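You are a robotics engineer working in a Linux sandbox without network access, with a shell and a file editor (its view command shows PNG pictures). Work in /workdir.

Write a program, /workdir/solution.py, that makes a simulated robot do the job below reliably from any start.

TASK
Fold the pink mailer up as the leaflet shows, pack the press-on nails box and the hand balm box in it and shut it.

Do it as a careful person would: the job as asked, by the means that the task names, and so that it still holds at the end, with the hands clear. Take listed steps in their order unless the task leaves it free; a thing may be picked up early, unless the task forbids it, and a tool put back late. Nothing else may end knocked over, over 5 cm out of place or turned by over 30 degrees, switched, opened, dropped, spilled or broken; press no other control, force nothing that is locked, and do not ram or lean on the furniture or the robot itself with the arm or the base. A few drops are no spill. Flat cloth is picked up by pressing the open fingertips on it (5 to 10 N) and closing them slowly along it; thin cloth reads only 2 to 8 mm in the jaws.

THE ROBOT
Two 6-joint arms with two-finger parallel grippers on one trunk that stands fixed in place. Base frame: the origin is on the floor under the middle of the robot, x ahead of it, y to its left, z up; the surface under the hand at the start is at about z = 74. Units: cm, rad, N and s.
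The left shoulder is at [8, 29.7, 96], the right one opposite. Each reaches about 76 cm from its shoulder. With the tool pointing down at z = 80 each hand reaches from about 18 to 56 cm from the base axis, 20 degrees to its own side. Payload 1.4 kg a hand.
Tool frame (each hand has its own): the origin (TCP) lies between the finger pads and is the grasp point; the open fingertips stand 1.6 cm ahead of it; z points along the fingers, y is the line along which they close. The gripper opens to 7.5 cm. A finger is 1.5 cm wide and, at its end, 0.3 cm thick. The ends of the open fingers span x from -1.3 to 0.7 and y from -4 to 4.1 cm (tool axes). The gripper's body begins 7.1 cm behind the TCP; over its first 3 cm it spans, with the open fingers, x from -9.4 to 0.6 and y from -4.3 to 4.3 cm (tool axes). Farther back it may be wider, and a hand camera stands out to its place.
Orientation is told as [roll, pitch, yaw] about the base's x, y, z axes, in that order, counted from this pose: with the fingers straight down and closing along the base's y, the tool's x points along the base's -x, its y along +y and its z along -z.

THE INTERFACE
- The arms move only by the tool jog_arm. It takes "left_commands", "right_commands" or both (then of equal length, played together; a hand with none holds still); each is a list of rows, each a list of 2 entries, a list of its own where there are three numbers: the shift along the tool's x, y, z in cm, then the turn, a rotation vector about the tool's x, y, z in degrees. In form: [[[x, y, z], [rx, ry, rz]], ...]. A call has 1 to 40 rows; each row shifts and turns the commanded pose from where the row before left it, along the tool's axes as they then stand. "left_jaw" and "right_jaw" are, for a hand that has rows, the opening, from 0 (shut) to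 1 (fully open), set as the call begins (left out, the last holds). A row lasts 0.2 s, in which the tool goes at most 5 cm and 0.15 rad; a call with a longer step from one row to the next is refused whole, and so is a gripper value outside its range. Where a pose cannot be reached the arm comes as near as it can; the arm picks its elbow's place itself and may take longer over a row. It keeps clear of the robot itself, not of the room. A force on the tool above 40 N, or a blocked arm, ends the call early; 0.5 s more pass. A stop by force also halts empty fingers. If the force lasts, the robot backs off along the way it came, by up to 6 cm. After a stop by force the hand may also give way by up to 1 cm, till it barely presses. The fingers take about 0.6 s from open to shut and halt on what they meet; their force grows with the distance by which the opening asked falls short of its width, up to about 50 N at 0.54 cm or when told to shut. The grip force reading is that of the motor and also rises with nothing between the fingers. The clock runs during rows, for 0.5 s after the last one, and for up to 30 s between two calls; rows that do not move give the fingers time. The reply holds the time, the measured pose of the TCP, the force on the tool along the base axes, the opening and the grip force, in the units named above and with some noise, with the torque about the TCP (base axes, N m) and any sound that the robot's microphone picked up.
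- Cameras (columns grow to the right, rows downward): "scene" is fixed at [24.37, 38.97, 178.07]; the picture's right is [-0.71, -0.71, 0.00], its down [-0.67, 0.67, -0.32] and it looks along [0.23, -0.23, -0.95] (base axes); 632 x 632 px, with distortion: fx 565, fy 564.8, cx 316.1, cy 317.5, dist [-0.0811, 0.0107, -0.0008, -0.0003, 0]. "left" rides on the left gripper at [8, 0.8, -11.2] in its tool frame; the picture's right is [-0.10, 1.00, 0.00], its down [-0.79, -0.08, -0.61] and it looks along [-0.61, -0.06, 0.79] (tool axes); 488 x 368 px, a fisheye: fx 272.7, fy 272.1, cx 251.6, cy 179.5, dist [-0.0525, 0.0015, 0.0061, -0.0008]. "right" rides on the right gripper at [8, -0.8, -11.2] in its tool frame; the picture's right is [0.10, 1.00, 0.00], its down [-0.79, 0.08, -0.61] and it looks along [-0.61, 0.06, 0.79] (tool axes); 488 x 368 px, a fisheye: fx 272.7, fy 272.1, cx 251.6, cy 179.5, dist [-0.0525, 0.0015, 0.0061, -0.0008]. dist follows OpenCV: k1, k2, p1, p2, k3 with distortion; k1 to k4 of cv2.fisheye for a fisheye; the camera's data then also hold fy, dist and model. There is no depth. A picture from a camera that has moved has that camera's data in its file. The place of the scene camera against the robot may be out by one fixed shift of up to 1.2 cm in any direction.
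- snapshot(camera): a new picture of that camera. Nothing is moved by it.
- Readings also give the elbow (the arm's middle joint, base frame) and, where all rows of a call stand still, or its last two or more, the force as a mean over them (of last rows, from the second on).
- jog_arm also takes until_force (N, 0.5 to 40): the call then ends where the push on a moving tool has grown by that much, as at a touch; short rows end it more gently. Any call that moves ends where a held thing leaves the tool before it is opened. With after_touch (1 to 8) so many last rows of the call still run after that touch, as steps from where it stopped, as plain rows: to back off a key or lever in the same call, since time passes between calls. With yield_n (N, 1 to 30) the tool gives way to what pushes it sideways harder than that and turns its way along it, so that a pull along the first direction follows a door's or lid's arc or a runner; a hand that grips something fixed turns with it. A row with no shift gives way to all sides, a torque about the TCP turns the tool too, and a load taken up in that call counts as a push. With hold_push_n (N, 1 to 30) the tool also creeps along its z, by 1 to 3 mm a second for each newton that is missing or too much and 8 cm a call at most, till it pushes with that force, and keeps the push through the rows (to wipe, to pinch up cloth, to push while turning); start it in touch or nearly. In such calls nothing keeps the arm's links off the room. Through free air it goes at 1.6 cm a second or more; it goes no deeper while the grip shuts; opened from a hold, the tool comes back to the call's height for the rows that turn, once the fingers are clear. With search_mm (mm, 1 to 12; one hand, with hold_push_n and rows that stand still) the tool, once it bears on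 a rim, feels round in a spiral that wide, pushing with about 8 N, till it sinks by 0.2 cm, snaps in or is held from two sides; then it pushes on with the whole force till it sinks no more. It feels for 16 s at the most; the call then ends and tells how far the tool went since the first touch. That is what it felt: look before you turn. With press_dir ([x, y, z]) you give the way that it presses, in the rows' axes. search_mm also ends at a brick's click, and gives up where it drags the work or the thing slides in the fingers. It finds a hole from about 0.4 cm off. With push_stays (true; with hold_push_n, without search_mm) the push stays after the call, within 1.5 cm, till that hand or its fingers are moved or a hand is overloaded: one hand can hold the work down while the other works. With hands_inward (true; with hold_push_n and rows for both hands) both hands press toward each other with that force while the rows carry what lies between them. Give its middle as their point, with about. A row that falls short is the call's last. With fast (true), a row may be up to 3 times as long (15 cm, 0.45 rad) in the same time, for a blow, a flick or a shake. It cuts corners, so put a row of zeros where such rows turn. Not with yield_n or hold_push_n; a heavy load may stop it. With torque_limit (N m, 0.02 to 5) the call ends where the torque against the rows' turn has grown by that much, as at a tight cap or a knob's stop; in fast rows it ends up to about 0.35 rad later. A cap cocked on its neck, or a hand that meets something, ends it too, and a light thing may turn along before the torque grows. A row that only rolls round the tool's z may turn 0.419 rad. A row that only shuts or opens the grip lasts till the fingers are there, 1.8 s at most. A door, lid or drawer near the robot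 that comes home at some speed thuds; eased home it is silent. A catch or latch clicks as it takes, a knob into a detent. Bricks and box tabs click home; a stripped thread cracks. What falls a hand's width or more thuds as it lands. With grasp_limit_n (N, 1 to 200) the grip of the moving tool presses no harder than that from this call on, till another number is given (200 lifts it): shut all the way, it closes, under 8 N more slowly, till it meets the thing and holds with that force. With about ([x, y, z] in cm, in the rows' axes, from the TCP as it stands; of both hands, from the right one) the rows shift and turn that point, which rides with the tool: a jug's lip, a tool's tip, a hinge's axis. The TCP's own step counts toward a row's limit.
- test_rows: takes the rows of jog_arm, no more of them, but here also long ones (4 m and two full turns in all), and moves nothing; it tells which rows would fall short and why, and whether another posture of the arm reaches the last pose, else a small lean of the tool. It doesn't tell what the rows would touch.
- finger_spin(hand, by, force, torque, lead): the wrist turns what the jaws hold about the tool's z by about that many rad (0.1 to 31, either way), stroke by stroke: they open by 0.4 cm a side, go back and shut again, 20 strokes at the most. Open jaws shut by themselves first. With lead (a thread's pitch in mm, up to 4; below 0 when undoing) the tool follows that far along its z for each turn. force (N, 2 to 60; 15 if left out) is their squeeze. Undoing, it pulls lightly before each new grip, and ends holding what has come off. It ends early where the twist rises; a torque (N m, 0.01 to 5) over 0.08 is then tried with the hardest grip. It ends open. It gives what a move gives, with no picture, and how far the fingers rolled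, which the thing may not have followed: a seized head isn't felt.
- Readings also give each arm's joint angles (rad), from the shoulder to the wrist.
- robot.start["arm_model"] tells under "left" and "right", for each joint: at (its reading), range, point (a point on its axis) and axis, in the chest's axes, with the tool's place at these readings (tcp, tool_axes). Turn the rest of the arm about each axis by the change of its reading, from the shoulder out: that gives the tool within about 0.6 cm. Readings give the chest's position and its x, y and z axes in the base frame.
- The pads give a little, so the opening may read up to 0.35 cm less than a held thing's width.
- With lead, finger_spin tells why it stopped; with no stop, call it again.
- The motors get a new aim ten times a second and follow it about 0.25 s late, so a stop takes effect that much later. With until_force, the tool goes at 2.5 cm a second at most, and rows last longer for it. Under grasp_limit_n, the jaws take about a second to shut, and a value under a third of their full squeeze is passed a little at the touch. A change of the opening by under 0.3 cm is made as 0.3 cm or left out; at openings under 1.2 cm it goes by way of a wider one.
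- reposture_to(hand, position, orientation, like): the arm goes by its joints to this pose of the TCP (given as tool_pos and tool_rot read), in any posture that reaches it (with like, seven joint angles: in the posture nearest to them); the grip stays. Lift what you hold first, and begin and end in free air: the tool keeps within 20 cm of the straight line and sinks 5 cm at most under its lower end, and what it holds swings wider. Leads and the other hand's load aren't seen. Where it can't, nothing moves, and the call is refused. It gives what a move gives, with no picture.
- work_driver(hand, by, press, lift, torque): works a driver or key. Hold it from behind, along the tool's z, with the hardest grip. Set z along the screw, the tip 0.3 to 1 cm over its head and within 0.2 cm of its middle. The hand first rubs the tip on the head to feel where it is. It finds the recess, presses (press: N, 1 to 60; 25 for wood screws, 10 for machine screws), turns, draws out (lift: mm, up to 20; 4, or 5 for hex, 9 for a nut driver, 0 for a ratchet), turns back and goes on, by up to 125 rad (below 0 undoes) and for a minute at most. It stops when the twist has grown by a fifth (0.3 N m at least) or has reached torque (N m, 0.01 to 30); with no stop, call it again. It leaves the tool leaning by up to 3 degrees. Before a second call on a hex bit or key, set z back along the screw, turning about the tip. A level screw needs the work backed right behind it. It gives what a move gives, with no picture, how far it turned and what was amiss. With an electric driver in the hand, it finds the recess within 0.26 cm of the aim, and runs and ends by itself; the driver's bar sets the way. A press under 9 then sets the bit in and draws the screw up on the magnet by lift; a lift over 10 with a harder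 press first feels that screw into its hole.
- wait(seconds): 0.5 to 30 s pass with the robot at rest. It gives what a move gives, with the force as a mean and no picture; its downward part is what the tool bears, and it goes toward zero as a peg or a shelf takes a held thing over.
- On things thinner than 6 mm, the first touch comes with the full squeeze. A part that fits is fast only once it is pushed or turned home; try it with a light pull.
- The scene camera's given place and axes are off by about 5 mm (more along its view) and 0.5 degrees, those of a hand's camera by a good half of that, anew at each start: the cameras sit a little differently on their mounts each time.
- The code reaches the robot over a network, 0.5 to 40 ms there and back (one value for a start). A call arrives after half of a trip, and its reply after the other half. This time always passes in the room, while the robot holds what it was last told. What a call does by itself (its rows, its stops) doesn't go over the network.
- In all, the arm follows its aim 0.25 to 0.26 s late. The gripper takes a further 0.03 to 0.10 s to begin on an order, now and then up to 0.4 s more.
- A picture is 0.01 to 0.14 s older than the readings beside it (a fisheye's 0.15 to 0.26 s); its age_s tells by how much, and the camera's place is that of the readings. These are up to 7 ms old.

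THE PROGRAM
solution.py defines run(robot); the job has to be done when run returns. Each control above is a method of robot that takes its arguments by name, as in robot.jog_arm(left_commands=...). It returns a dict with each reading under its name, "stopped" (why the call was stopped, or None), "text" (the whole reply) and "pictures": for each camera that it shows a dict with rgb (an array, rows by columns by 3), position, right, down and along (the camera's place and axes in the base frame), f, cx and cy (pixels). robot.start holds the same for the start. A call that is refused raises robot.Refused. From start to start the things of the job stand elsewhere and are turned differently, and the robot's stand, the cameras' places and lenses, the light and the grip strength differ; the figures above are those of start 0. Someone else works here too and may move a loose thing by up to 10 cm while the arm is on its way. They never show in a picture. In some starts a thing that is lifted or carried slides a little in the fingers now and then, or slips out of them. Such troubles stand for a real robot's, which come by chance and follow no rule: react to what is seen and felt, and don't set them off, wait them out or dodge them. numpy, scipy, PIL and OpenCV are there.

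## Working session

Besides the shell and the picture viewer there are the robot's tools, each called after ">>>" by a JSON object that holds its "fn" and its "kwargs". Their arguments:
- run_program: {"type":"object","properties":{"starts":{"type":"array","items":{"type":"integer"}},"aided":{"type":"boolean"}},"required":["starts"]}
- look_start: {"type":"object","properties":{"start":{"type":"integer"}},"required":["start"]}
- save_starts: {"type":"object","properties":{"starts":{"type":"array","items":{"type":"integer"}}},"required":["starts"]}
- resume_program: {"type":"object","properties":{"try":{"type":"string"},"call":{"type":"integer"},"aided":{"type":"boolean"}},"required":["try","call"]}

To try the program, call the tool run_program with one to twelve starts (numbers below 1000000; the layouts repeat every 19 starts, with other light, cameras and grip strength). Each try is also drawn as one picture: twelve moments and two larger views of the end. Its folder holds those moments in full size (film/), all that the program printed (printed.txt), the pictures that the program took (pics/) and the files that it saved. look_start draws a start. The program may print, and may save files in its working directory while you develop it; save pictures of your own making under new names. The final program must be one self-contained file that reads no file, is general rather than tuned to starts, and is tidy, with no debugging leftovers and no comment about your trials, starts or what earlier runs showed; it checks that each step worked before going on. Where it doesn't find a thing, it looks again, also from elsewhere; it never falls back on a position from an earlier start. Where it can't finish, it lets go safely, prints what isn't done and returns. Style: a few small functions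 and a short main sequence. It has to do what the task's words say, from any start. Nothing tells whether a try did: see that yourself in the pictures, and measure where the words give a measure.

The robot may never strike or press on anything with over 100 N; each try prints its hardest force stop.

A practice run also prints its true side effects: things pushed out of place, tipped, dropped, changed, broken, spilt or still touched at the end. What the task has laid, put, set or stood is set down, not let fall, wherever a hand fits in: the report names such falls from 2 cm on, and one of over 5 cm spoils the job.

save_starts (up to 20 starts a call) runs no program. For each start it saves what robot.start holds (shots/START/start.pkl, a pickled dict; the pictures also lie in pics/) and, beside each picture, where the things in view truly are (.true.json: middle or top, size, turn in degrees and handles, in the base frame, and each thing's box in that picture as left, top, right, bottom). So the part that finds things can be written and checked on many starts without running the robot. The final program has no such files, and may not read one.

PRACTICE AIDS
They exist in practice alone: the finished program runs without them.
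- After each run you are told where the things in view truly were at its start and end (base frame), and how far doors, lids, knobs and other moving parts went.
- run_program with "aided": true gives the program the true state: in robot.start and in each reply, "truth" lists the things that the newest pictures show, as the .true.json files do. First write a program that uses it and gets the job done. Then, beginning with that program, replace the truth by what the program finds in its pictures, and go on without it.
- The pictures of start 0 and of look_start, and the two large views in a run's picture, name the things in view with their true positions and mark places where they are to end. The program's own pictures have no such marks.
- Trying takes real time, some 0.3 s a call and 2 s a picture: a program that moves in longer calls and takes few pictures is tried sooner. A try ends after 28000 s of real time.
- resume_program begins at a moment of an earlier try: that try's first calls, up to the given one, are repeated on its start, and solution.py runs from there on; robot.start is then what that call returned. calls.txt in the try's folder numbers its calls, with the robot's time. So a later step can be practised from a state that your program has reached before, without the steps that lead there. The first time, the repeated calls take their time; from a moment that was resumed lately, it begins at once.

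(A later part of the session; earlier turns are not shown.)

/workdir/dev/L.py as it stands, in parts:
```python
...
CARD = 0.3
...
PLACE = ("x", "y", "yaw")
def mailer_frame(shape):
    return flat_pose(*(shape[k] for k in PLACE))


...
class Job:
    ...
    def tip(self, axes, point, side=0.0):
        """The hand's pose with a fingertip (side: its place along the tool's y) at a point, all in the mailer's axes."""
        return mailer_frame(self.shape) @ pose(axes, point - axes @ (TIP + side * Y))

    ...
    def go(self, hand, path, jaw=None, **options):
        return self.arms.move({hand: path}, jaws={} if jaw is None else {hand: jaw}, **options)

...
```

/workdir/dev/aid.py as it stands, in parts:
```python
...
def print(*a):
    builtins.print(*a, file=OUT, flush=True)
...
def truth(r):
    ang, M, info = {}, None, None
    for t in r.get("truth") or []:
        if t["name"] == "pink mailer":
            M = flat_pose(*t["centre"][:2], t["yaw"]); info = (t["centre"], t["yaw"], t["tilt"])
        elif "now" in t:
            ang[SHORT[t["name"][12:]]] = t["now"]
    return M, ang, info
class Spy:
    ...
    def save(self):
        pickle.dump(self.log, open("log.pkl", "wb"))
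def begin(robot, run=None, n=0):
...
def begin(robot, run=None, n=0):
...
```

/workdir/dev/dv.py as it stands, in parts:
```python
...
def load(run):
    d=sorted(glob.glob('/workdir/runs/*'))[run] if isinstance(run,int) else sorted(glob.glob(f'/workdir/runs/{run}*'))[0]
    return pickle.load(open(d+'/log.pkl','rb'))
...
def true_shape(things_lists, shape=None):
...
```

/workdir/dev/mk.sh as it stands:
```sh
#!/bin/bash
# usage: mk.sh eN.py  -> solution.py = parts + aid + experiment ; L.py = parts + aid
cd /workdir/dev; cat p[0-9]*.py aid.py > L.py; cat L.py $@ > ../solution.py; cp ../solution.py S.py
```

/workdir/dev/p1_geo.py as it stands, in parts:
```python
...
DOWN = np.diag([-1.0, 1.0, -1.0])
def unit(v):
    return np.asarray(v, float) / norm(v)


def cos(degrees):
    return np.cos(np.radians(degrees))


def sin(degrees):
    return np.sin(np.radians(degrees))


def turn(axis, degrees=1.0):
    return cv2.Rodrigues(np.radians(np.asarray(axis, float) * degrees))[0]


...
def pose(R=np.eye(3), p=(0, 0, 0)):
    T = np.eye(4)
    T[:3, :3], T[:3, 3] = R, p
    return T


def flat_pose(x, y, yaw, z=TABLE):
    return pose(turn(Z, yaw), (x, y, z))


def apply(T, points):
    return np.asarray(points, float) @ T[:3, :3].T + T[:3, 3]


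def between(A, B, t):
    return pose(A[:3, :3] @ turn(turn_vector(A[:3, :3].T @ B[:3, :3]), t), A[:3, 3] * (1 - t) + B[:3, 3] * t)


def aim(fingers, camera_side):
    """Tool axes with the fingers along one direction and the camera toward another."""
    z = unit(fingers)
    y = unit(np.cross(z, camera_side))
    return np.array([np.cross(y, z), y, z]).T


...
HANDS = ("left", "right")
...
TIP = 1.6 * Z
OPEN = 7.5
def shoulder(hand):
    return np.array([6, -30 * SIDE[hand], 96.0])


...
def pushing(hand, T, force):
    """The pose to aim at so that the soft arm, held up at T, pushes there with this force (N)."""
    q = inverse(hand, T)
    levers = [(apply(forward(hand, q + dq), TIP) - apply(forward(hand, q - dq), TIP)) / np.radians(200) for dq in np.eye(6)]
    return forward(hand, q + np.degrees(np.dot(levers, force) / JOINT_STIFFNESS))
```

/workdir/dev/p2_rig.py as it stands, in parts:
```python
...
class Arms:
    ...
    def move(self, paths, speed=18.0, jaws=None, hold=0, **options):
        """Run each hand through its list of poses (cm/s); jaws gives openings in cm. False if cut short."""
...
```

>>> {"fn": "run_program", "kwargs": {"starts": [8,10,7], "aided": true}}

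```text
start 8: the program ran to its end; ended at 37 s after 33 calls; force stops 0; side effects: none; picture: runs/017_start8/film.png
truly, at the start (base frame, cm): pink mailer middle [26.1, 8.5, 74.1], turned -93.0 degrees; press-on nails box middle [46.8, -28.3, 75.6], turned -105.0 degrees; pink mailer inside top [26.5, 8.5, 74.3], turned -93.0 degrees; hand balm box middle [55.8, -30.7, 75.6], turned -105.0 degrees; guest towel middle [23.6, -49.0, 76.1], its own corners [[19.2, -44.2, 74.3], [25.2, -50.5, 74.6], [31.5, -59.0, 74.6], [28.8, -38.4, 74.5]], 35% lying open; pink mailer back wall middle [34.7, 8.0, 74.1], turned to -0.0 degrees (shut 90.0, open 0.0); pink mailer front wall middle [17.6, 8.9, 74.1], turned to 0.0 degrees (shut 90.0, open 0.0); pink mailer left outer wall middle [26.8, 20.7, 74.1], turned to -0.0 degrees (shut 90.0, open 0.0); pink mailer right outer wall middle [25.5, -3.7, 74.1], turned to -0.0 degrees (shut 90.0, open 0.0); pink mailer left back ear middle [35.1, 19.5, 74.1], turned to 0.0 degrees (shut 90.0, open 0.0); pink mailer left front ear middle [18.3, 20.4, 74.1], turned to -0.0 degrees (shut 90.0, open 0.0); pink mailer right back ear middle [33.9, -3.4, 74.1], turned to 0.0 degrees (shut 90.0, open 0.0); pink mailer right front ear middle [17.1, -2.5, 74.1], turned to -0.0 degrees (shut 90.0, open 0.0); pink mailer left wall top middle [26.9, 24.0, 74.1], turned to 0.0 degrees (shut 90.0, open 0.0); pink mailer right wall top middle [25.3, -7.0, 74.1], turned to 0.0 degrees (shut 90.0, open 0.0); pink mailer lid middle [43.1, 7.6, 74.1], turned to -0.0 degrees (shut 90.0, open 0.0)
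truly, at the end (base frame, cm): pink mailer middle [34.4, 10.1, 74.1], turned -98.0 degrees; press-on nails box middle [46.8, -28.3, 75.6], turned -105.0 degrees; pink mailer inside top [34.8, 10.0, 74.3], turned -98.0 degrees; hand balm box middle [55.8, -30.7, 75.6], turned -105.0 degrees; pink mailer right outer wall middle [32.6, -2.0, 74.2], turned to 0.0 degrees (shut 90.0, open 0.0); pink mailer left outer wall middle [36.1, 22.2, 74.2], turned to 0.0 degrees (shut 90.0, open 0.0); pink mailer left wall top middle [36.5, 25.4, 74.2], turned to 0.0 degrees (shut 90.0, open 0.0); pink mailer right wall top middle [32.2, -5.2, 74.2], turned to 0.0 degrees (shut 90.0, open 0.0); pink mailer right back ear middle [41.1, -2.5, 74.2], turned to 0.1 degrees (shut 90.0, open 0.0); pink mailer left inner wall middle [37.0, 28.6, 74.2], turned to 0.0 degrees (shut 90.0, open 0.0); pink mailer left front ear middle [27.6, 22.6, 74.2], turned to 0.0 degrees (shut 90.0, open 0.0); pink mailer right inner wall middle [31.8, -8.4, 74.2], turned to 0.0 degrees (shut 90.0, open 0.0); pink mailer left back ear middle [44.3, 20.3, 74.2], turned to 0.0 degrees (shut 90.0, open 0.0); pink mailer right front ear middle [24.4, -0.1, 74.2], turned to 0.0 degrees (shut 90.0, open 0.0); pink mailer back wall middle [42.8, 8.9, 74.2], turned to 0.0 degrees (shut 90.0, open 0.0); pink mailer front wall middle [25.9, 11.3, 74.2], turned to 0.0 degrees (shut 90.0, open 0.0)
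truly, parts that move: pink mailer back wall turns from 90 (shut) to 0 (open) degrees: -0 at the start, -0 to -0 on the way, 0 at the end; pink mailer front wall turns from 90 (shut) to 0 (open) degrees: 0 at the start, 0 to 0 on the way, 0 at the end; pink mailer left outer wall turns from 90 (shut) to 0 (open) degrees: -0 at the start, -0 to -0 on the way, 0 at the end; pink mailer right outer wall turns from 90 (shut) to 0 (open) degrees: -0 at the start, -0 to -0 on the way, 0 at the end; pink mailer left back ear turns from 90 (shut) to 0 (open) degrees: 0 at the start, 0 to 0 on the way, 0 at the end; pink mailer left front ear turns from 90 (shut) to 0 (open) degrees: -0 at the start, -0 to -0 on the way, 0 at the end; pink mailer right back ear turns from 90 (shut) to 0 (open) degrees: 0 at the start, 0 to 0.1 on the way, 0.1 at the end; pink mailer right front ear turns from 90 (shut) to 0 (open) degrees: -0 at the start, -0 to -0 on the way, 0 at the end

start 10: the program ran to its end; ended at 31 s after 28 calls; force stops 0; side effects: none; picture: runs/017_start10/film.png
truly, at the start (base frame, cm): pink mailer middle [23.1, 21.4, 74.1], turned -75.0 degrees; press-on nails box middle [42.0, -9.3, 75.6], turned -92.0 degrees; pink mailer inside top [23.5, 21.5, 74.3], turned -75.0 degrees; hand balm box middle [51.3, -9.6, 75.6], turned -92.0 degrees; pink mailer back wall middle [31.3, 23.7, 74.1], turned to -0.0 degrees (shut 90.0, open 0.0); pink mailer lid middle [39.4, 25.9, 74.1], turned to -0.0 degrees (shut 90.0, open 0.0); pink mailer right back ear middle [34.2, 12.5, 74.1], turned to 0.0 degrees (shut 90.0, open 0.0); pink mailer right lid wing middle [42.2, 15.9, 74.1], turned to 0.0 degrees (shut 90.0, open 0.0); pink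 mailer right outer wall middle [26.3, 9.6, 74.1], turned to -0.0 degrees (shut 90.0, open 0.0); pink mailer left back ear middle [28.2, 34.7, 74.1], turned to 0.0 degrees (shut 90.0, open 0.0); guest towel middle [23.6, -39.0, 76.1], its own corners [[19.2, -34.2, 74.3], [25.2, -40.5, 74.6], [31.5, -49.0, 74.6], [28.8, -28.4, 74.5]], 35% lying open; pink mailer left lid wing middle [36.8, 35.9, 74.1], turned to 0.0 degrees (shut 90.0, open 0.0); pink mailer tuck flap middle [47.2, 28.0, 74.1], turned to -0.0 degrees (shut 90.0, open 0.0); pink mailer right wall top middle [27.2, 6.5, 74.1], turned to 0.0 degrees (shut 90.0, open 0.0); pink mailer left outer wall middle [19.8, 33.2, 74.1], turned to -0.0 degrees (shut 90.0, open 0.0); pink mailer front wall middle [14.9, 19.1, 74.1], turned to 0.0 degrees (shut 90.0, open 0.0)
truly, at the end (base frame, cm): pink mailer middle [28.4, 21.3, 74.2], turned -78.0 degrees; press-on nails box middle [42.0, -9.3, 75.6], turned -92.0 degrees; pink mailer inside top [28.8, 21.4, 74.3], turned -78.0 degrees; hand balm box middle [51.3, -9.6, 75.6], turned -92.0 degrees; pink mailer left back ear middle [34.2, 34.3, 74.2], turned to 0.0 degrees (shut 90.0, open 0.0); pink mailer right back ear middle [39.0, 11.8, 74.2], turned to 0.0 degrees (shut 90.0, open 0.0); pink mailer right outer wall middle [30.9, 9.3, 74.2], turned to -0.0 degrees (shut 90.0, open 0.0); pink mailer right wall top middle [31.6, 6.2, 74.1], turned to 0.0 degrees (shut 90.0, open 0.0); pink mailer right inner wall middle [32.2, 3.1, 74.1], turned to 0.0 degrees (shut 90.0, open 0.0); pink mailer left outer wall middle [25.8, 33.3, 74.2], turned to -0.0 degrees (shut 90.0, open 0.0); pink mailer left lid wing middle [42.9, 35.0, 74.2], turned to 0.0 degrees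 (shut 90.0, open 0.0); pink mailer left wall top middle [25.2, 36.5, 74.2], turned to -0.0 degrees (shut 90.0, open 0.0); pink mailer back wall middle [36.8, 23.1, 74.2], turned to -0.0 degrees (shut 90.0, open 0.0); pink mailer left inner wall middle [24.5, 39.6, 74.2], turned to 0.0 degrees (shut 90.0, open 0.0); pink mailer right front ear middle [22.5, 8.3, 74.2], turned to 0.0 degrees (shut 90.0, open 0.0); pink mailer right lid wing middle [47.2, 14.7, 74.2], turned to 0.0 degrees (shut 90.0, open 0.0)
truly, parts that move: pink mailer back wall turns from 90 (shut) to 0 (open) degrees: -0 at the start, -0 to -0 on the way, -0 at the end; pink mailer lid turns from 90 (shut) to 0 (open) degrees: -0 at the start, -0 to -0 on the way, 0 at the end; pink mailer right back ear turns from 90 (shut) to 0 (open) degrees: 0 at the start, 0 to 0 on the way, 0 at the end; pink mailer right lid wing turns from 90 (shut) to 0 (open) degrees: 0 at the start, 0 to 0 on the way, 0 at the end; pink mailer right outer wall turns from 90 (shut) to 0 (open) degrees: -0 at the start, -0 to -0 on the way, -0 at the end; pink mailer left back ear turns from 90 (shut) to 0 (open) degrees: 0 at the start, 0 to 0 on the way, 0 at the end; pink mailer left lid wing turns from 90 (shut) to 0 (open) degrees: 0 at the start, 0 to 0 on the way, 0 at the end; pink mailer tuck flap turns from 90 (shut) to 0 (open) degrees: -0 at the start, -0 to -0 on the way, 0 at the end

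start 7: the program ran to its end; ended at 34 s after 32 calls; force stops 1, the hardest at 40 N; side effects: none; picture: runs/017_start7/film.png
truly, at the start (base frame, cm): pink mailer middle [37.1, 5.5, 74.1], turned -66.0 degrees; press-on nails box middle [49.1, -24.0, 75.6], turned 175.0 degrees; pink mailer inside top [37.5, 5.7, 74.3], turned -66.0 degrees; hand balm box middle [48.3, -33.3, 75.6], turned 175.0 degrees; pink mailer left outer wall middle [32.1, 16.7, 74.1], turned to -0.0 degrees (shut 90.0, open 0.0); pink mailer front wall middle [29.3, 2.0, 74.1], turned to 0.0 degrees (shut 90.0, open 0.0); pink mailer left front ear middle [24.7, 12.6, 74.1], turned to -0.0 degrees (shut 90.0, open 0.0); pink mailer left wall top middle [30.8, 19.7, 74.1], turned to 0.0 degrees (shut 90.0, open 0.0); pink mailer back wall middle [44.9, 9.0, 74.1], turned to -0.0 degrees (shut 90.0, open 0.0); pink mailer left back ear middle [40.1, 19.4, 74.1], turned to 0.0 degrees (shut 90.0, open 0.0); pink mailer left inner wall middle [29.5, 22.6, 74.1], turned to 0.0 degrees (shut 90.0, open 0.0); pink mailer right front ear middle [34.1, -8.4, 74.1], turned to -0.0 degrees (shut 90.0, open 0.0); pink mailer right outer wall middle [42.1, -5.7, 74.1], turned to -0.0 degrees (shut 90.0, open 0.0); pink mailer right back ear middle [49.5, -1.5, 74.1], turned to 0.0 degrees (shut 90.0, open 0.0); pink mailer lid middle [52.6, 12.4, 74.1], turned to -0.0 degrees (shut 90.0, open 0.0); pink mailer left lid wing middle [48.5, 21.9, 74.1], turned to 0.0 degrees (shut 90.0, open 0.0)
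truly, at the end (base frame, cm): pink mailer middle [37.2, 6.3, 74.2], turned -66.0 degrees; press-on nails box middle [49.1, -24.0, 75.6], turned 175.0 degrees; pink mailer inside top [37.6, 6.5, 74.3], turned -66.0 degrees; hand balm box middle [48.3, -33.3, 75.6], turned 175.0 degrees; pink mailer left back ear middle [40.3, 20.2, 74.2], turned to 0.0 degrees (shut 90.0, open 0.0); pink mailer left wall top middle [31.0, 20.5, 74.2], turned to -0.0 degrees (shut 90.0, open 0.0); pink mailer left inner wall middle [29.7, 23.4, 74.2], turned to -0.0 degrees (shut 90.0, open 0.0); pink mailer left outer wall middle [32.3, 17.6, 74.2], turned to 0.0 degrees (shut 90.0, open 0.0); pink mailer front wall middle [29.4, 2.9, 74.2], turned to 0.0 degrees (shut 90.0, open 0.0); pink mailer right outer wall middle [42.1, -4.9, 74.2], turned to 0.0 degrees (shut 90.0, open 0.0); pink mailer right front ear middle [34.1, -7.6, 74.2], turned to 0.0 degrees (shut 90.0, open 0.0); pink mailer right wall top middle [43.4, -7.9, 74.2], turned to -0.0 degrees (shut 90.0, open 0.0); pink mailer left lid wing middle [48.7, 22.6, 74.2], turned to 0.0 degrees (shut 90.0, open 0.0); pink mailer back wall middle [45.0, 9.8, 74.2], turned to 0.0 degrees (shut 90.0, open 0.0); pink mailer right back ear middle [49.5, -0.8, 74.2], turned to 0.0 degrees (shut 90.0, open 0.0); pink mailer left front ear middle [24.9, 13.5, 74.2], turned to 0.0 degrees (shut 90.0, open 0.0)
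truly, parts that move: pink mailer left outer wall turns from 90 (shut) to 0 (open) degrees: -0 at the start, -0 to -0 on the way, 0 at the end; pink mailer front wall turns from 90 (shut) to 0 (open) degrees: 0 at the start, 0 to 0 on the way, 0 at the end; pink mailer left front ear turns from 90 (shut) to 0 (open) degrees: -0 at the start, -0 to -0 on the way, 0 at the end; pink mailer left wall top turns from 90 (shut) to 0 (open) degrees: 0 at the start, 0 to 0 on the way, -0 at the end; pink mailer back wall turns from 90 (shut) to 0 (open) degrees: -0 at the start, -0 to -0 on the way, 0 at the end; pink mailer left back ear turns from 90 (shut) to 0 (open) degrees: 0 at the start, 0 to 0 on the way, 0 at the end; pink mailer left inner wall turns from 90 (shut) to 0 (open) degrees: 0 at the start, 0 to 0 on the way, -0 at the end; pink mailer right front ear turns from 90 (shut) to 0 (open) degrees: -0 at the start, -0 to -0 on the way, 0 at the end
```

```bash
cd /workdir && for s in 8 10 7; do echo == $s; cat runs/017_start$s/out.txt | cut -c1-330; done
```

```text
== 8
True
@@ 3 t=2.7 found | est x=25.3 y=8.0 yaw=-93.0 | true ([26.1, 8.5, 74.1], -93.0, 0) 
spot (35, 10, -86)
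True
@@ 10 t=11.4 cal | est x=25.0 y=9.3 yaw=-92.7 | true ([26.1, 8.5, 74.1], -93.0, 0) 
{'left': array([ 0.31, -0.5 ,  0.8 ,  1.99,  3.39,  1.87]), 'right': array([0., 0., 0., 0., 0., 0.])} {'left': array([ 0.05,  0.36, -0.04]), 'right': array([0., 0., 0.])} [ 0.1  -0.06  0.34 -0.16  1.08 -0.22]
0.8058510638297872
@@ 14 t=17.5 drag | est x=30.1 y=10.4 yaw=-97.1 | true ([31.1, 9.6, 74.2], -97.0, 0) 
0.8085106382978723
@@ 18 t=22.3 drag | est x=32.2 y=10.8 yaw=-98.0 | true ([33.2, 10.0, 74.1], -98.0, 0) 
0.7798408488063661
@@ 22 t=26.8 drag | est x=33.3 y=10.9 yaw=-97.8 | true ([34.4, 10.1, 74.1], -98.0, 0) 
True
@@ 33 t=36.5 cal | est x=33.3 y=10.4 yaw=-98.2 | true ([34.4, 10.1, 74.1], -98.0, 0) 
{'left': array([ 1.17, -0.16,  0.51,  1.56,  3.15,  2.22]), 'right': array([ 1.  ,  0.78, -0.93,  2.34,  1.45, -0.85])} {'left': array([ 0.04,  0.36, -0.03]), 'right': array([ 0.09,  0.  , -0.33])} [ 0.07  0.04 -0.04 -0.19  0.66 -0.03]
== 10
True
@@ 3 t=2.5 found | est x=22.3 y=20.8 yaw=-75.1 | true ([23.1, 21.4, 74.1], -75.0, 0) 
spot (34, 21, -94)
True
@@ 10 t=11.3 cal | est x=23.2 y=21.5 yaw=-74.8 | true ([23.1, 21.4, 74.1], -75.0, 0) 
{'left': array([ 0.28, -0.36,  0.22, -1.37, -0.23, -1.32]), 'right': array([0., 0., 0., 0., 0., 0.])} {'left': array([ 0.17, -0.15, -0.3 ]), 'right': array([0., 0., 0.])} [ 0.28 -0.19  0.15  0.55 -0.33 -0.6 ]
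0.15089514066496162
@@ 14 t=17.4 drag | est x=32.7 y=20.2 yaw=-96.7 | true ([27.9, 21.2, 74.2], -79.0, 0) 
0.16449086161879894
@@ 18 t=21.4 drag | est x=33.9 y=21.7 yaw=-96.4 | true ([28.4, 21.3, 74.2], -78.0, 0) 
False
@@ 28 t=31.1 cal | est x=33.9 y=21.7 yaw=-96.4 | true ([28.4, 21.3, 74.2], -78.0, 0) 
{'left': array([ 0.28, -0.36,  0.22, -1.37, -0.23, -1.32]), 'right': array([0., 0., 0., 0., 0., 0.])} {'left': array([ 0.17, -0.14, -0.29]), 'right': array([ 0.23,  0.26, -0.46])} [ 0.28 -0.19  0.15  0.55 -0.33 -0.6 ]
== 7
True
@@ 3 t=3.1 found | est x=36.4 y=5.5 yaw=-66.2 | true ([37.1, 5.5, 74.1], -66.0, 0) 
spot (35, 10, -86)
True
@@ 10 t=12.0 cal | est x=36.6 y=5.8 yaw=-66.0 | true ([37.1, 5.5, 74.1], -66.0, 0) 
{'left': array([ 0.21, -0.9 ,  0.86,  0.03,  0.45, -0.22]), 'right': array([0., 0., 0., 0., 0., 0.])} {'left': array([ 0.08,  0.22, -0.2 ]), 'right': array([0., 0., 0.])} [-0.02 -0.1   0.19  0.18  0.39 -0.64]
0.7647058823529411
@@ 14 t=17.1 drag | est x=36.4 y=7.2 yaw=-67.1 | true ([36.9, 6.9, 74.1], -67.0, 0) 
!! call 16 stopped in row 5 (left hand): the force on the tool passed its limit at 40 N (the readings are from after the stop); the commanded pose is now the measured one []
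0.2108843537414966
@@ 18 t=20.2 drag | est x=34.7 y=12.6 yaw=-94.3 | true ([36.9, 6.9, 74.1], -67.0, 0) 
0.22589531680440772
@@ 22 t=24.4 drag | est x=34.8 y=11.8 yaw=-94.3 | true ([37.2, 6.3, 74.2], -66.0, 0) 
False
@@ 32 t=34.1 cal | est x=34.8 y=11.8 yaw=-94.3 | true ([37.2, 6.3, 74.2], -66.0, 0) 
{'left': array([ 0.21, -0.9 ,  0.86,  0.03,  0.45, -0.22]), 'right': array([0., 0., 0., 0., 0., 0.])} {'left': array([ 0.07,  0.21, -0.18]), 'right': array([0.03, 0.19, 0.02])} [-0.02 -0.1   0.19  0.18  0.39 -0.64]
```

View /workdir/runs/017_start10/film.png

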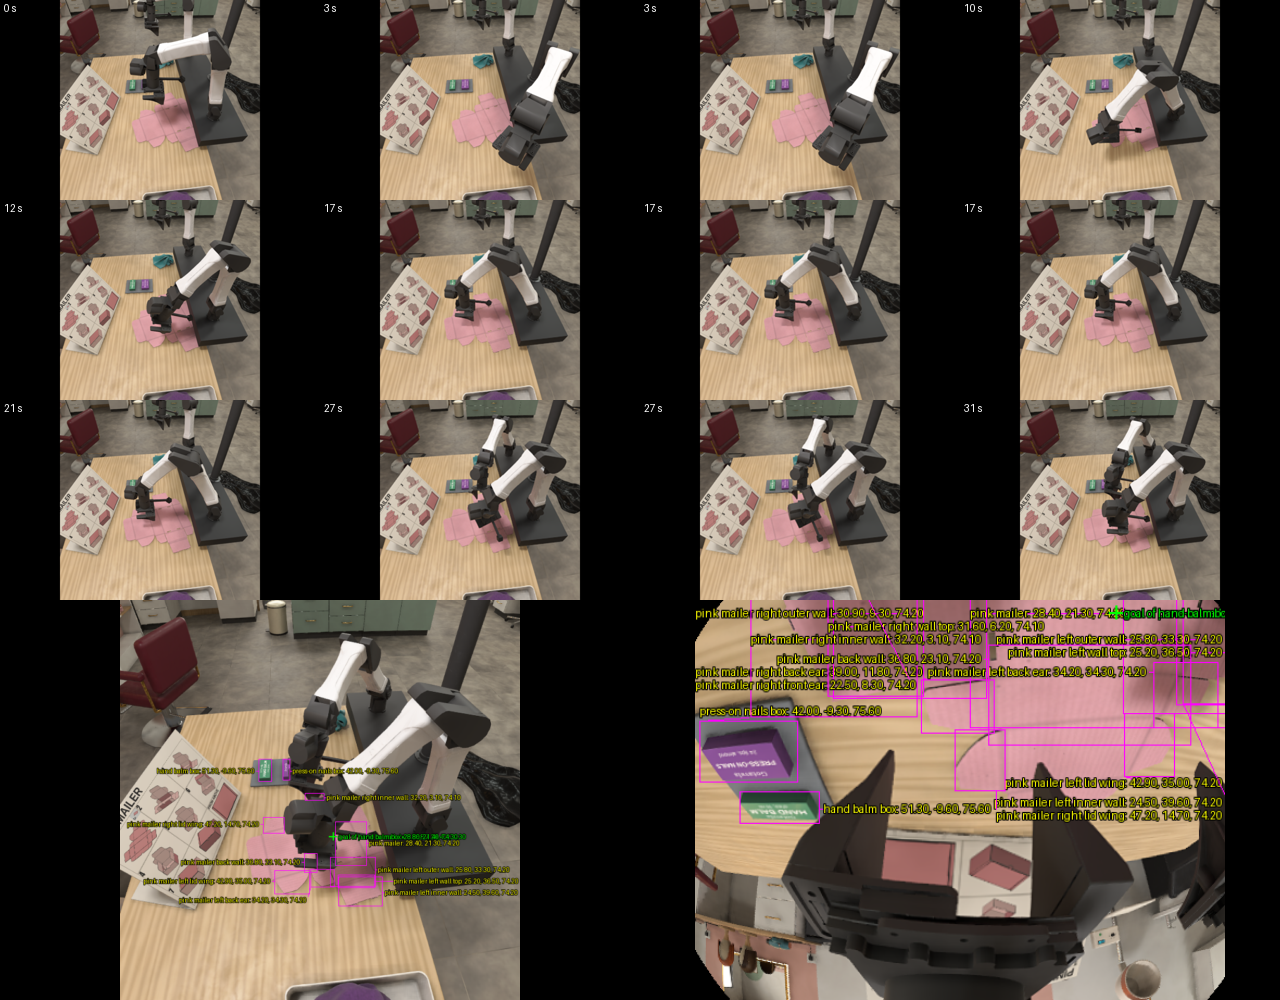

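```bash
cd /workdir/dev && cat > t.py <<'E'
from dv import *
for s in (8,10,7):
    L=load(f'017_start{s}')
    for i,e in enumerate(L):
        r=e['r']
        if 'left_tool_pos' in r and 9<i<23:
            print(s,i+1,e['tag'],r['time_s'],r['left_tool_pos'],np.degrees(r['left_tool_rot']).round(1),r['left_ft_force'],e['arms']['goal']['left'][:3,3].round(1))
E
python3 t.py; python3 - <<'E'
import pickle
L=pickle.load(open('/workdir/runs/017_start10/log.pkl','rb'))
print(L[11]['r']['text'])
E
```

```text
8 11 drag_blank>go>move 13.2 [29.57, 7.76, 79.58] [-4.2 -0.6 -4.8] [-3.4, 4.0, 0.4] [29.   9.1 79.6]
8 12 drag_blank>go>move 17.5 [39.77, 8.91, 79.59] [-4.5 -0.8  1.6] [1.8, -1.2, -1.7] [39.  10.3 79.6]
8 15 drag_blank>go>move 18.8 [34.66, 8.58, 79.57] [-4.1 -0.3 -7. ] [4.6, -2.4, -0.8] [34.   9.9 79.6]
8 16 drag_blank>go>move 22.3 [39.78, 9.04, 79.65] [-4.3 -0.3  4. ] [-0.2, -0.6, -2.0] [39.  10.3 79.6]
8 19 drag_blank>go>move 23.5 [36.81, 9.07, 79.49] [-4.1 -0.6 -7.3] [5.3, -1.9, -0.9] [36.1 10.2 79.6]
8 20 drag_blank>go>move 26.8 [39.77, 9.05, 79.6] [-4.2 -0.7  4.5] [-0.6, 0.0, -1.6] [39.  10.3 79.6]
8 23 go>move 28.1 [39.71, 9.07, 85.62] [-4.1 -0.5  4.5] [-4.3, 2.0, -1.6] [39.  10.3 85.6]
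10 11 drag_blank>go>move 13.0 [26.8, 22.78, 79.66] [ 0.6  0.8 11.2] [-1.6, 1.0, 1.2] [27.1 22.5 79.6]
10 12 drag_blank>go>move 17.4 [37.67, 20.85, 79.51] [ 0.   1.3 -8.2] [-0.2, 0.3, -2.4] [38.  20.7 79.6]
10 15 drag_blank>go>move 18.7 [36.2, 20.04, 79.52] [0.4 1.7 0.2] [5.7, 0.2, -1.2] [36.7 19.7 79.6]
10 16 drag_blank>go>move 21.4 [37.7, 20.73, 79.63] [0.4 1.  3. ] [-2.2, 0.5, -2.5] [38.  20.7 79.6]
10 19 go>move 22.7 [37.74, 20.81, 85.68] [0.3 1.  3.1] [-0.4, 0.2, -3.2] [38.  20.7 85.6]
10 20 calibrate>move 26.7 [30.5, 30.75, 84.09] [ -7.5 -25.5 -63.5] [2.0, -0.7, -0.6] [30.9 30.7 84. ]
10 23 calibrate>move 29.5 [38.61, 33.85, 83.0] [-31.   -2.1   3.5] [-3.5, -1.4, 1.3] [38.9 33.7 83. ]
7 11 drag_blank>go>move 13.8 [40.53, 7.35, 79.36] [-0.3 -0.1 10.4] [-5.7, 4.0, 0.5] [40.3  7.4 79.6]
7 12 drag_blank>go>move 17.1 [39.13, 9.88, 79.25] [-0.9  0.2 -9.5] [-2.1, 1.3, -3.0] [39.  10.3 79.6]
7 15 drag_blank>go>move 18.8 [40.35, 8.54, 79.24] [-0.7  0.6  9.7] [-5.8, 2.0, 0.4] [40.1  8.7 79.6]
7 16 drag_blank>go>move 20.2 [40.29, 8.54, 75.98] [-0.6  0.7  9.9] [-0.4, -0.2, 0.2] [39.  10.3 79.6]
7 19 drag_blank>go>move 21.6 [38.91, 12.14, 79.27] [-0.4  0.2 -3.6] [-0.7, 0.2, -0.7] [38.7 12.3 79.6]
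7 20 drag_blank>go>move 24.4 [39.55, 10.46, 79.27] [-0.2 -0.1  4.3] [1.2, 0.7, -1.8] [39.  10.3 79.6]
7 23 go>move 25.7 [39.55, 10.49, 85.28] [-0.2 -0.1  4.3] [-0.7, 1.9, -2.5] [39.  10.3 85.6]
time_s: 17.4
left_tool_pos: [37.67, 20.85, 79.51]
left_tool_rot: [0.0, 0.023, -0.143]
left_ft_force: [-0.2, 0.3, -2.4]
left_wrist_torque: [0.01, -0.08, 0.03]
left_gripper_width: 7.49
left_finger_force: 0.0
left_joint angles: [0.264, 0.606, 0.0, 1.805, 0.752, 1.569, 0.122]
left_elbow: [22.49, 25.49, 117.7]
right_tool_pos: [22.0, -50.18, 100.18]
right_tool_rot: [-0.011, -0.005, -0.777]
right_ft_force: [1.1, -1.3, 1.2]
right_wrist_torque: [0.0, 0.07, 0.05]
right_gripper_width: 7.49
right_finger_force: 0.1
right_joint angles: [-0.876, 0.108, 0.0, 1.625, 1.403, 1.58, -0.099]
right_elbow: [9.11, -33.7, 122.2]
left joints allow a turn about the tool's z of: [2.269, -1.92]
chest position: [0.0, 0.0, 95.99]
chest axes: [[1.0, 0.0, 0.0], [0.0, 1.0, 0.0], [0.0, 0.0, 1.0]]
```

```bash
cd /workdir/dev && ls old ../runs; grep -n -i -B2 -A14 "drag" old/*.py | head -80; grep -h -i drag ../runs/00*/out.txt ../runs/00*/printed.txt 2>/dev/null | cut -c1-200 | head -20
```

```text
../runs:
002_start0
003_start8
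004_start8
005_start7
005_start8
006_start8
007_start8
008_start8
009_start8
010_start8
011_start8
012_start8
013_start8
014_start8
015_start8
016_start12
016_start17
016_start7
017_start10
017_start7
017_start8

old:
e1.py
e2.py
e3.py
e4.py
kin0.py
lib0.py
t.py
t2.py
old/e2.py-11-        Rh = aim([0.5, 0.1, -1], [0, -1, 0])
old/e2.py-12-        g.move(left=tip(M2, Rh, [-5, 0, 6]), jaw=dict(left=0))
old/e2.py:13:        M, _ = state(g, "dragged")
old/e2.py-14-        g.move(left=tip(M, Rh, [-5, 0, -2]), step=1); g.show("left")
old/e2.py-15-        for name, R, jaw, off in [("vert closed", aim([0, 0, -1], [0, -1, 0]), 0, (0, 0, 1.6)),
old/e2.py-16-                             ("45 closed", aim([-1, 0, -1], [0, -1, 0]), 0, (0, 0, 1.6)),
old/e2.py-17-                             ("60 open", aim([-1.7, 0, -1], [0, -1, 0]), 1, (0, -3.9, 1.6))]:
old/e2.py-18-            print(name, ik("right", tip(M, R, [24, 0, 3], off)))
old/e2.py-19-            g.move(right=tip(M, R, [24, 0, 8], off), jaw=dict(right=jaw))
old/e2.py-20-            g.move(right=tip(M, R, [24, 0, -0.8], off), step=1); g.show("right")
old/e2.py-21-            g.move(right=tip(M, R, [20.3, 0, -0.8], off), step=0.5); g.show("right")
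old/e2.py-22-            state(g, name + " pushed", ("scene", "right"))
old/e2.py-23-            g.move(right=tip(M, R, [19.8, 0, 2.5], off), step=0.5); g.show("right")
old/e2.py-24-            state(g, name + " lifted", ("scene", "right"))
old/e2.py-25-            g.move(right=tip(M, R, [25, 0, 3], off), step=1)
old/e2.py-26-            M, _ = state(g, name + " released")
old/e2.py-27-    finally:
--
old/e3.py-12-        Rh = aim([0.8, 0.0, -1], [0, -1, 0])
old/e3.py-13-        g.move(left=tip(M2, Rh, [-5, 0, 6]), jaw=dict(left=0))
old/e3.py:14:        M, _ = state(g, "dragged")
old/e3.py-15-        g.move(left=tip(M, Rh, [-6, 2, -1.5]), step=1); g.show("left")
old/e3.py-16-        def test(name, R, hinge, L, d, key, angs, r):
old/e3.py-17-            d = np.array(d + [0.0]); h = np.array(hinge + [0.0]); e = h - L * d; up = np.array([0, 0, 1.0])
old/e3.py-18-            off = np.array([0, -3.75 * np.sign(R[:, 1] @ d), 1.6])
old/e3.py-19-            P = lambda p: tip(M, R, p, off)
old/e3.py-20-            arc = lambda a, r: P(h + r * (-d * np.cos(np.radians(a)) + up * np.sin(np.radians(a))) + 1.0 * d + up * 0.7)
old/e3.py-21-            g.move(right=[P(e - 1.3 * d + 6 * up), P(e - 1.3 * d + up)], jaw=dict(right=1))
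old/e3.py-22-            g.move(right=[P(e - 1.3 * d - 0.8 * up), P(e + 2.4 * d - 0.8 * up), arc(15, L - 1.4), arc(30, L - 1.4)], step=0.5); g.show("right")
old/e3.py-23-            if state(g, name, ("right",))[1].get(key, 9) > 2:
old/e3.py-24-                lo = 30
old/e3.py-25-                for a in angs:
old/e3.py-26-                    g.move(right=[arc(b, r) for b in range(lo, a + 1, 10)], step=2); g.show("right")
old/e3.py-27-                    state(g, f"{name} {a}", ("right",))
old/e3.py-28-                    lo = max(0, a - 90)
## dragged 6 ([32.0, 6.4, 74.2], -88.0, 0)  | unseen Rt,Ri,RF,T
## dragged 6 ([33.7, 3.8, 74.2], -85.0, 0)  | unseen Rt,Ri,RF,T
## dragged 17 ([36.1, 3.2, 74.2], -81.0, 0)  | unseen Ro,Rt,Ri,RF
## dragged 17 ([36.1, 3.2, 74.2], -81.0, 0)  | unseen Ro,Rt,Ri,RF
## dragged 17 ([36.1, 3.2, 74.2], -81.0, 0)  | unseen Ro,Rt,Ri,RF
## dragged 17 ([36.1, 3.2, 74.2], -81.0, 0)  | unseen Ro,Rt,Ri,RF
```

```bash
cd /workdir/dev && sed -n 1,11p old/e2.py; sed -n 1,11p old/e3.py; sed -n 1,16p old/e4.py
```

```text
def run(robot):
    g = Rig(robot)
    try:
        M, _, _ = truth(robot.start)
        Rl = aim([0, 0, -1], [0, -1, 0])
        g.move(left=[tip(M, Rl, [0, 0, 4])]); g.move(left=[tip(M, Rl, [0, 0, -1])], step=1); g.show("left")
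        M2 = pose(rz(-np.pi / 2), (36, 6, 74))
        g.move(left=tip(M2, Rl, [0, 0, -1]), step=1); g.show("left")
        g.move(left=tip(M2, Rl, [0, 0, 6]))
        Rh = aim([0.5, 0.1, -1], [0, -1, 0])

def run(robot):
    robot = Replay(robot, "013_start8", 71); g = Rig(robot)
    try:
        M, _, _ = truth(robot.start)
        photos(g, robot)
        Rl = aim([0, 0.1, -1], [0, -1, 0])
        g.move(left=[tip(M, Rl, [0, 4, 20]), tip(M, Rl, [0, 4, 4])]); g.move(left=[tip(M, Rl, [0, 4, -0.6])], step=1)
        M2 = pose(rz(-np.pi / 2), (43, 3, 74))
        g.move(left=tip(M2, Rl, [0, 4, -0.6]), step=1)
        g.move(left=tip(M2, Rl, [0, -2, 6]))

def run(robot):
    g = resumed(robot, "014_start8", 100)
    try:
        M, _ = state(g, "begin", ("right",))
        Rin = aim([-0.6, 0.2, -1], [0, -1, 0]); Rout = aim([-0.25, 0.3, -1], [0, -1, 0])
        P = lambda *p: tip(M, Rout, p)
        g.move(right=[P(12, 8.5, 9)], jaw=dict(right=0))
        g.move(right=[P(4, 8.5, 9), P(4, 8.5, 3.5)])
        for u, w in [(9.5, 3.5), (11.5, 2.8), (12.5, 1.8), (12.5, -0.3)]:
            g.move(right=[P(9, 8.5, 3.5), P(u, 8.5, w)], step=1.5)
            state(g, "rev", ("right",))
            g.move(right=[P(9, 8.5, 4), P(4.5, 8.5, 3.5)])
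            state(g, "rev rel", ("right",))
        g.move(right=[P(4, 8.5, 9)])
        P = lambda *p: tip(M, Rin, p)
```

```bash
cd /workdir/dev && cat > e7.py <<'E'

def run(robot):
    job = begin(robot, "017_start10", 10); g = job.arms
    try:
        def fix():
            for c in ("scene", "left"):
                M, A, I = truth(g.robot.snapshot(camera=c))
                if I: job.shape.update(x=I[0][0], y=I[0][1], yaw=I[1]); break
            return np.array([job.shape[k] for k in PLACE])
        p = fix()
        for d, N, sp in (((8,0,0),4,2.5), ((0,-6,0),8,2.5), ((0,0,-15),8,0), ((0,6,0),12,5), ((0,-6,15),8,2.5), ((-5,0,0),6,2.5), ((5,0,-15),10,2.5)):
            spot = p + d
            axes = turn(Z, -(job.shape["yaw"] + spot[2]) / 2) @ DOWN
            P = [job.tip(axes, [0, 4, w]) for w in (4, 1.2, 0.7, CARD)]
            start = P[-1]
            shift = flat_pose(*spot) @ inv(mailer_frame(job.shape))
            way = unit((shift @ start - start)[:3, 3]) * 0.6 * N * (sp > 0)
            job.go("left", P + [pushing("left", start, -N / 2 * Z), pushing("left", start, -N * Z)], jaw=OPEN)
            A, B = pushing("left", start, way - N * Z), pushing("left", shift @ start, way - N * Z)
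            job.go("left", [between(A, B, t) for t in np.linspace(0, 1, 2 if sp else 10)] + [pushing("left", shift @ start, -N / 2 * Z), shift @ start], speed=sp or 3)
            job.go("left", [shift @ P[0]])
            q = fix(); print(d, N, sp, "->", q - p, g.reply["time_s"]); p = q
    finally:
        g.robot.save()
E
./mk.sh e7.py
```

```text
(no output)
```

>>> {"fn": "resume_program", "kwargs": {"try": "017_start10", "call": 10, "aided": true}}

```text
start 10: the program ran to its end; ended at 68 s after 29 calls; force stops 0; side effects: none; picture: runs/018_start10/film.png
truly, at the start (base frame, cm): pink mailer middle [23.1, 21.4, 74.1], turned -75.0 degrees; press-on nails box middle [42.0, -9.3, 75.6], turned -92.0 degrees; pink mailer inside top [23.5, 21.5, 74.3], turned -75.0 degrees; hand balm box middle [51.3, -9.6, 75.6], turned -92.0 degrees; pink mailer back wall middle [31.3, 23.7, 74.1], turned to -0.0 degrees (shut 90.0, open 0.0); pink mailer lid middle [39.4, 25.9, 74.1], turned to -0.0 degrees (shut 90.0, open 0.0); pink mailer right back ear middle [34.2, 12.5, 74.1], turned to 0.0 degrees (shut 90.0, open 0.0); pink mailer right lid wing middle [42.2, 15.9, 74.1], turned to 0.0 degrees (shut 90.0, open 0.0); pink mailer right outer wall middle [26.3, 9.6, 74.1], turned to -0.0 degrees (shut 90.0, open 0.0); pink mailer left back ear middle [28.2, 34.7, 74.1], turned to 0.0 degrees (shut 90.0, open 0.0); guest towel middle [23.6, -39.0, 76.1], its own corners [[19.2, -34.2, 74.3], [25.2, -40.5, 74.6], [31.5, -49.0, 74.6], [28.8, -28.4, 74.5]], 35% lying open; pink mailer left lid wing middle [36.8, 35.9, 74.1], turned to 0.0 degrees (shut 90.0, open 0.0); pink mailer tuck flap middle [47.2, 28.0, 74.1], turned to -0.0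 degrees (shut 90.0, open 0.0); pink mailer right wall top middle [27.2, 6.5, 74.1], turned to 0.0 degrees (shut 90.0, open 0.0); pink mailer left outer wall middle [19.8, 33.2, 74.1], turned to -0.0 degrees (shut 90.0, open 0.0); pink mailer front wall middle [14.9, 19.1, 74.1], turned to 0.0 degrees (shut 90.0, open 0.0)
truly, at the end (base frame, cm): pink mailer middle [29.0, 18.1, 74.2], turned -80.0 degrees; press-on nails box middle [42.0, -9.4, 75.6], turned -91.0 degrees; pink mailer inside top [29.4, 18.2, 74.3], turned -80.0 degrees; hand balm box middle [51.3, -9.7, 75.6], turned -91.0 degrees; pink mailer back wall middle [37.4, 19.6, 74.2], turned to 0.0 degrees (shut 90.0, open 0.0); pink mailer right back ear middle [39.2, 8.2, 74.2], turned to 0.0 degrees (shut 90.0, open 0.0); pink mailer front wall middle [20.6, 16.7, 74.2], turned to 0.0 degrees (shut 90.0, open 0.0); pink mailer left back ear middle [35.3, 30.8, 74.2], turned to 0.0 degrees (shut 90.0, open 0.0); pink mailer right outer wall middle [31.1, 6.0, 74.2], turned to -0.0 degrees (shut 90.0, open 0.0); pink mailer left outer wall middle [26.9, 30.2, 74.2], turned to 0.0 degrees (shut 90.0, open 0.0); pink mailer lid middle [45.7, 21.0, 74.2], turned to -0.0 degrees (shut 90.0, open 0.0); pink mailer right wall top middle [31.6, 2.8, 74.2], turned to 0.0 degrees (shut 90.0, open 0.0); pink mailer left wall top middle [26.4, 33.4, 74.2], turned to 0.0 degrees (shut 90.0, open 0.0); pink mailer right front ear middle [22.7, 5.4, 74.2], turned to 0.0 degrees (shut 90.0, open 0.0); pink mailer right lid wing middle [47.5, 10.8, 74.2], turned to 0.0 degrees (shut 90.0, open 0.0); pink mailer left lid wing middle [44.0, 31.2, 74.2], turned to 0.0 degrees (shut 90.0, open 0.0)
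truly, parts that move: pink mailer back wall turns from 90 (shut) to 0 (open) degrees: -0 at the start, -0 to -0 on the way, 0 at the end; pink mailer lid turns from 90 (shut) to 0 (open) degrees: -0 at the start, -0 to -0 on the way, -0 at the end; pink mailer right back ear turns from 90 (shut) to 0 (open) degrees: 0 at the start, 0 to 0 on the way, 0 at the end; pink mailer right lid wing turns from 90 (shut) to 0 (open) degrees: 0 at the start, 0 to 0 on the way, 0 at the end; pink mailer right outer wall turns from 90 (shut) to 0 (open) degrees: -0 at the start, -0 to -0 on the way, -0 at the end; pink mailer left back ear turns from 90 (shut) to 0 (open) degrees: 0 at the start, 0 to 0 on the way, 0 at the end; pink mailer left lid wing turns from 90 (shut) to 0 (open) degrees: 0 at the start, 0 to 0 on the way, 0 at the end; pink mailer tuck flap turns from 90 (shut) to 0 (open) degrees: -0 at the start, -0 to -0 on the way, -0 at the end
```

```bash
cd /workdir && cat runs/018*/out.txt | cut -c1-250
```

```text
(8, 0, 0) 4 2.5 -> [3.7 0.1 1. ] 20.8
(0, -6, 0) 8 2.5 -> [ 0.2 -4.2 -1. ] 29.1
(0, 0, -15) 8 0 -> [ 0.  -0.1  1. ] 34.7
(0, 6, 0) 12 5 -> [0.1 5.1 0. ] 41.0
(0, -6, 15) 8 2.5 -> [-0.1 -4.   3. ] 48.8
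(-5, 0, 0) 6 2.5 -> [-3.3 -0.2 -1. ] 57.0
(5, 0, -15) 10 2.5 -> [ 5.3  0.  -8. ] 67.6
```

```bash
cd /workdir/dev && cat > t.py <<'E'
from dv import *
for s in range(19):
    T=[json.load(open(f)) for f in glob.glob(f'/workdir/shots/{s}/pics/*.true.json')]
    T=[t if isinstance(t,list) else t['things'] for t in T]
    sh=true_shape(T); M=mailer_frame(sh)
    b={t['name']:t for l in T for t in l}
    d=lambda h,p: norm((apply(M,p)-shoulder(h))[:2])
    print(s,[round(sh[k]) for k in PLACE],'notch R %.0f L %.0f | flap R %.0f'%(d('right',(10,11.8,0)),d('left',(-10,11.8,0)),d('right',(18,0,0))), [(b[k]['centre'][:2],b[k]['yaw']) for k in ('press-on nails box','hand balm box') if k in b])
E
python3 t.py
```

```text
0 [35, 26, -59] notch R 69 L 35 | flap R 55 [([57.0, -14.2], 16.0), ([54.5, -5.2], 16.0)]
1 [32, 17, -119] notch R 45 L 42 | flap R 35 [([58.2, -20.2], -137.0), ([64.6, -27.0], -137.0)]
2 [42, 27, -103] notch R 64 L 50 | flap R 51 [([47.8, -6.7], 169.0), ([46.1, -15.8], 169.0)]
3 [29, 16, -118] notch R 43 L 39 | flap R 34 [([40.5, -13.8], -125.0), ([48.1, -19.1], -125.0)]
4 [41, 7, -120] notch R 46 L 55 | flap R 34 [([57.3, -21.1], -113.0), ([65.9, -24.7], -113.0)]
5 [22, 13, -80] notch R 46 L 27 | flap R 32 [([55.6, -18.8], -180.0), ([55.7, -28.1], -180.0)]
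6 [26, 16, -90] notch R 48 L 32 | flap R 35 [([53.8, -13.5], 135.0), ([47.2, -20.0], 135.0)]
7 [37, 6, -66] notch R 56 L 39 | flap R 43 [([49.1, -24.0], 175.0), ([48.3, -33.3], 175.0)]
8 [26, 9, -93] notch R 42 L 35 | flap R 28 [([46.8, -28.3], -105.0), ([55.8, -30.7], -105.0)]
9 [30, 19, -108] notch R 48 L 39 | flap R 37 [([41.9, -17.1], -66.0), ([50.5, -13.4], -66.0)]
10 [23, 21, -75] notch R 55 L 26 | flap R 40 [([42.0, -9.3], -92.0), ([51.3, -9.6], -92.0)]
11 [29, 7, -67] notch R 50 L 32 | flap R 37 [([42.4, -19.4], -154.0), ([46.5, -27.8], -154.0)]
12 [39, 16, -80] notch R 60 L 43 | flap R 46 [([49.1, -14.3], -118.0), ([57.3, -18.7], -118.0)]
13 [25, 19, -73] notch R 54 L 28 | flap R 40 [([43.3, -13.6], -115.0), ([51.8, -17.5], -115.0)]
14 [40, 30, -68] notch R 74 L 44 | flap R 59 [([62.0, -13.9], 97.0), ([52.7, -15.1], 97.0)]
15 [30, 21, -66] notch R 61 L 31 | flap R 47 [([40.7, -21.2], 86.0), ([31.5, -20.6], 86.0)]
16 [33, 16, -129] notch R 43 L 45 | flap R 36 [([60.0, -24.6], -6.0), ([61.0, -15.4], -6.0)]
17 [39, 10, -62] notch R 60 L 39 | flap R 48 [([60.5, -25.1], -84.0), ([69.8, -24.2], -84.0)]
18 [28, 16, -116] notch R 42 L 38 | flap R 33 [([45.8, -12.5], -135.0), ([52.4, -19.1], -135.0)]
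```

```bash
cd /workdir/dev
cat > e7.py <<'E'

def upright(hand, point):
    """The hand's pose with its shut fingertips at a point, leaning no more than its reach asks for."""
    out = (point - shoulder(hand)) * [1, 1, 0]
    lean = np.clip(2 * (norm(out) - 42), 0, 45)
    axes = aim(unit(out) * sin(lean) - Z * cos(lean), -out)
    return pose(axes, point - axes @ TIP)


def drag_blank(job, spot, N, k):
    """Slide the blank toward a spot under a pressed fingertip of each hand."""
    paths = {}
    for hand, point in (("left", (-6, 9, CARD)), ("right", (16, 1, CARD))):
        way = [apply(between(mailer_frame(job.shape), flat_pose(*spot), t), point) for t in np.linspace(0, 1, 14)]
        paths[hand] = [upright(hand, way[0] + h * Z) for h in (4, 0.9, 0.4, 0)] + [pushing(hand, upright(hand, way[0]), -f * Z) for f in (N / 2, N)]
        paths[hand] += [pushing(hand, upright(hand, p), unit(way[-1] - way[0]) * k * N * min(1, (i + 1) / 4) - N * Z) for i, p in enumerate(way)]
        paths[hand] += [paths[hand][-1], upright(hand, way[-1]), upright(hand, way[-1] + 7 * Z)]
    job.arms.move({h: p[:1] for h, p in paths.items()}, jaws=dict.fromkeys(HANDS, 0))
    job.arms.move(paths)


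def run(robot):
    job = begin(robot, "017_start10", 10); g = job.arms
    try:
        def fix():
            for c in ("scene", "left", "right"):
                M, A, I = truth(g.robot.snapshot(camera=c))
                if I: job.shape.update(x=I[0][0], y=I[0][1], yaw=I[1]); break
            return np.array([job.shape[k] for k in PLACE])
        p = fix()
        for d, N, k in (((8,2,0),4,.5), ((0,0,-20),4,.5), ((0,0,15),8,.5), ((-6,0,0),8,.5), ((0,-4,-15),8,0), ((7,0,0),8,0), ((0,6,0),8,.5), ((0,-5,0),12,.3)):
            drag_blank(job, p + d, N, k)
            q = fix(); print(d, N, k, "->", q - p, g.reply["time_s"]); p = q
    finally:
        g.robot.save()
E
./mk.sh e7.py
```

```text
(no output)
```

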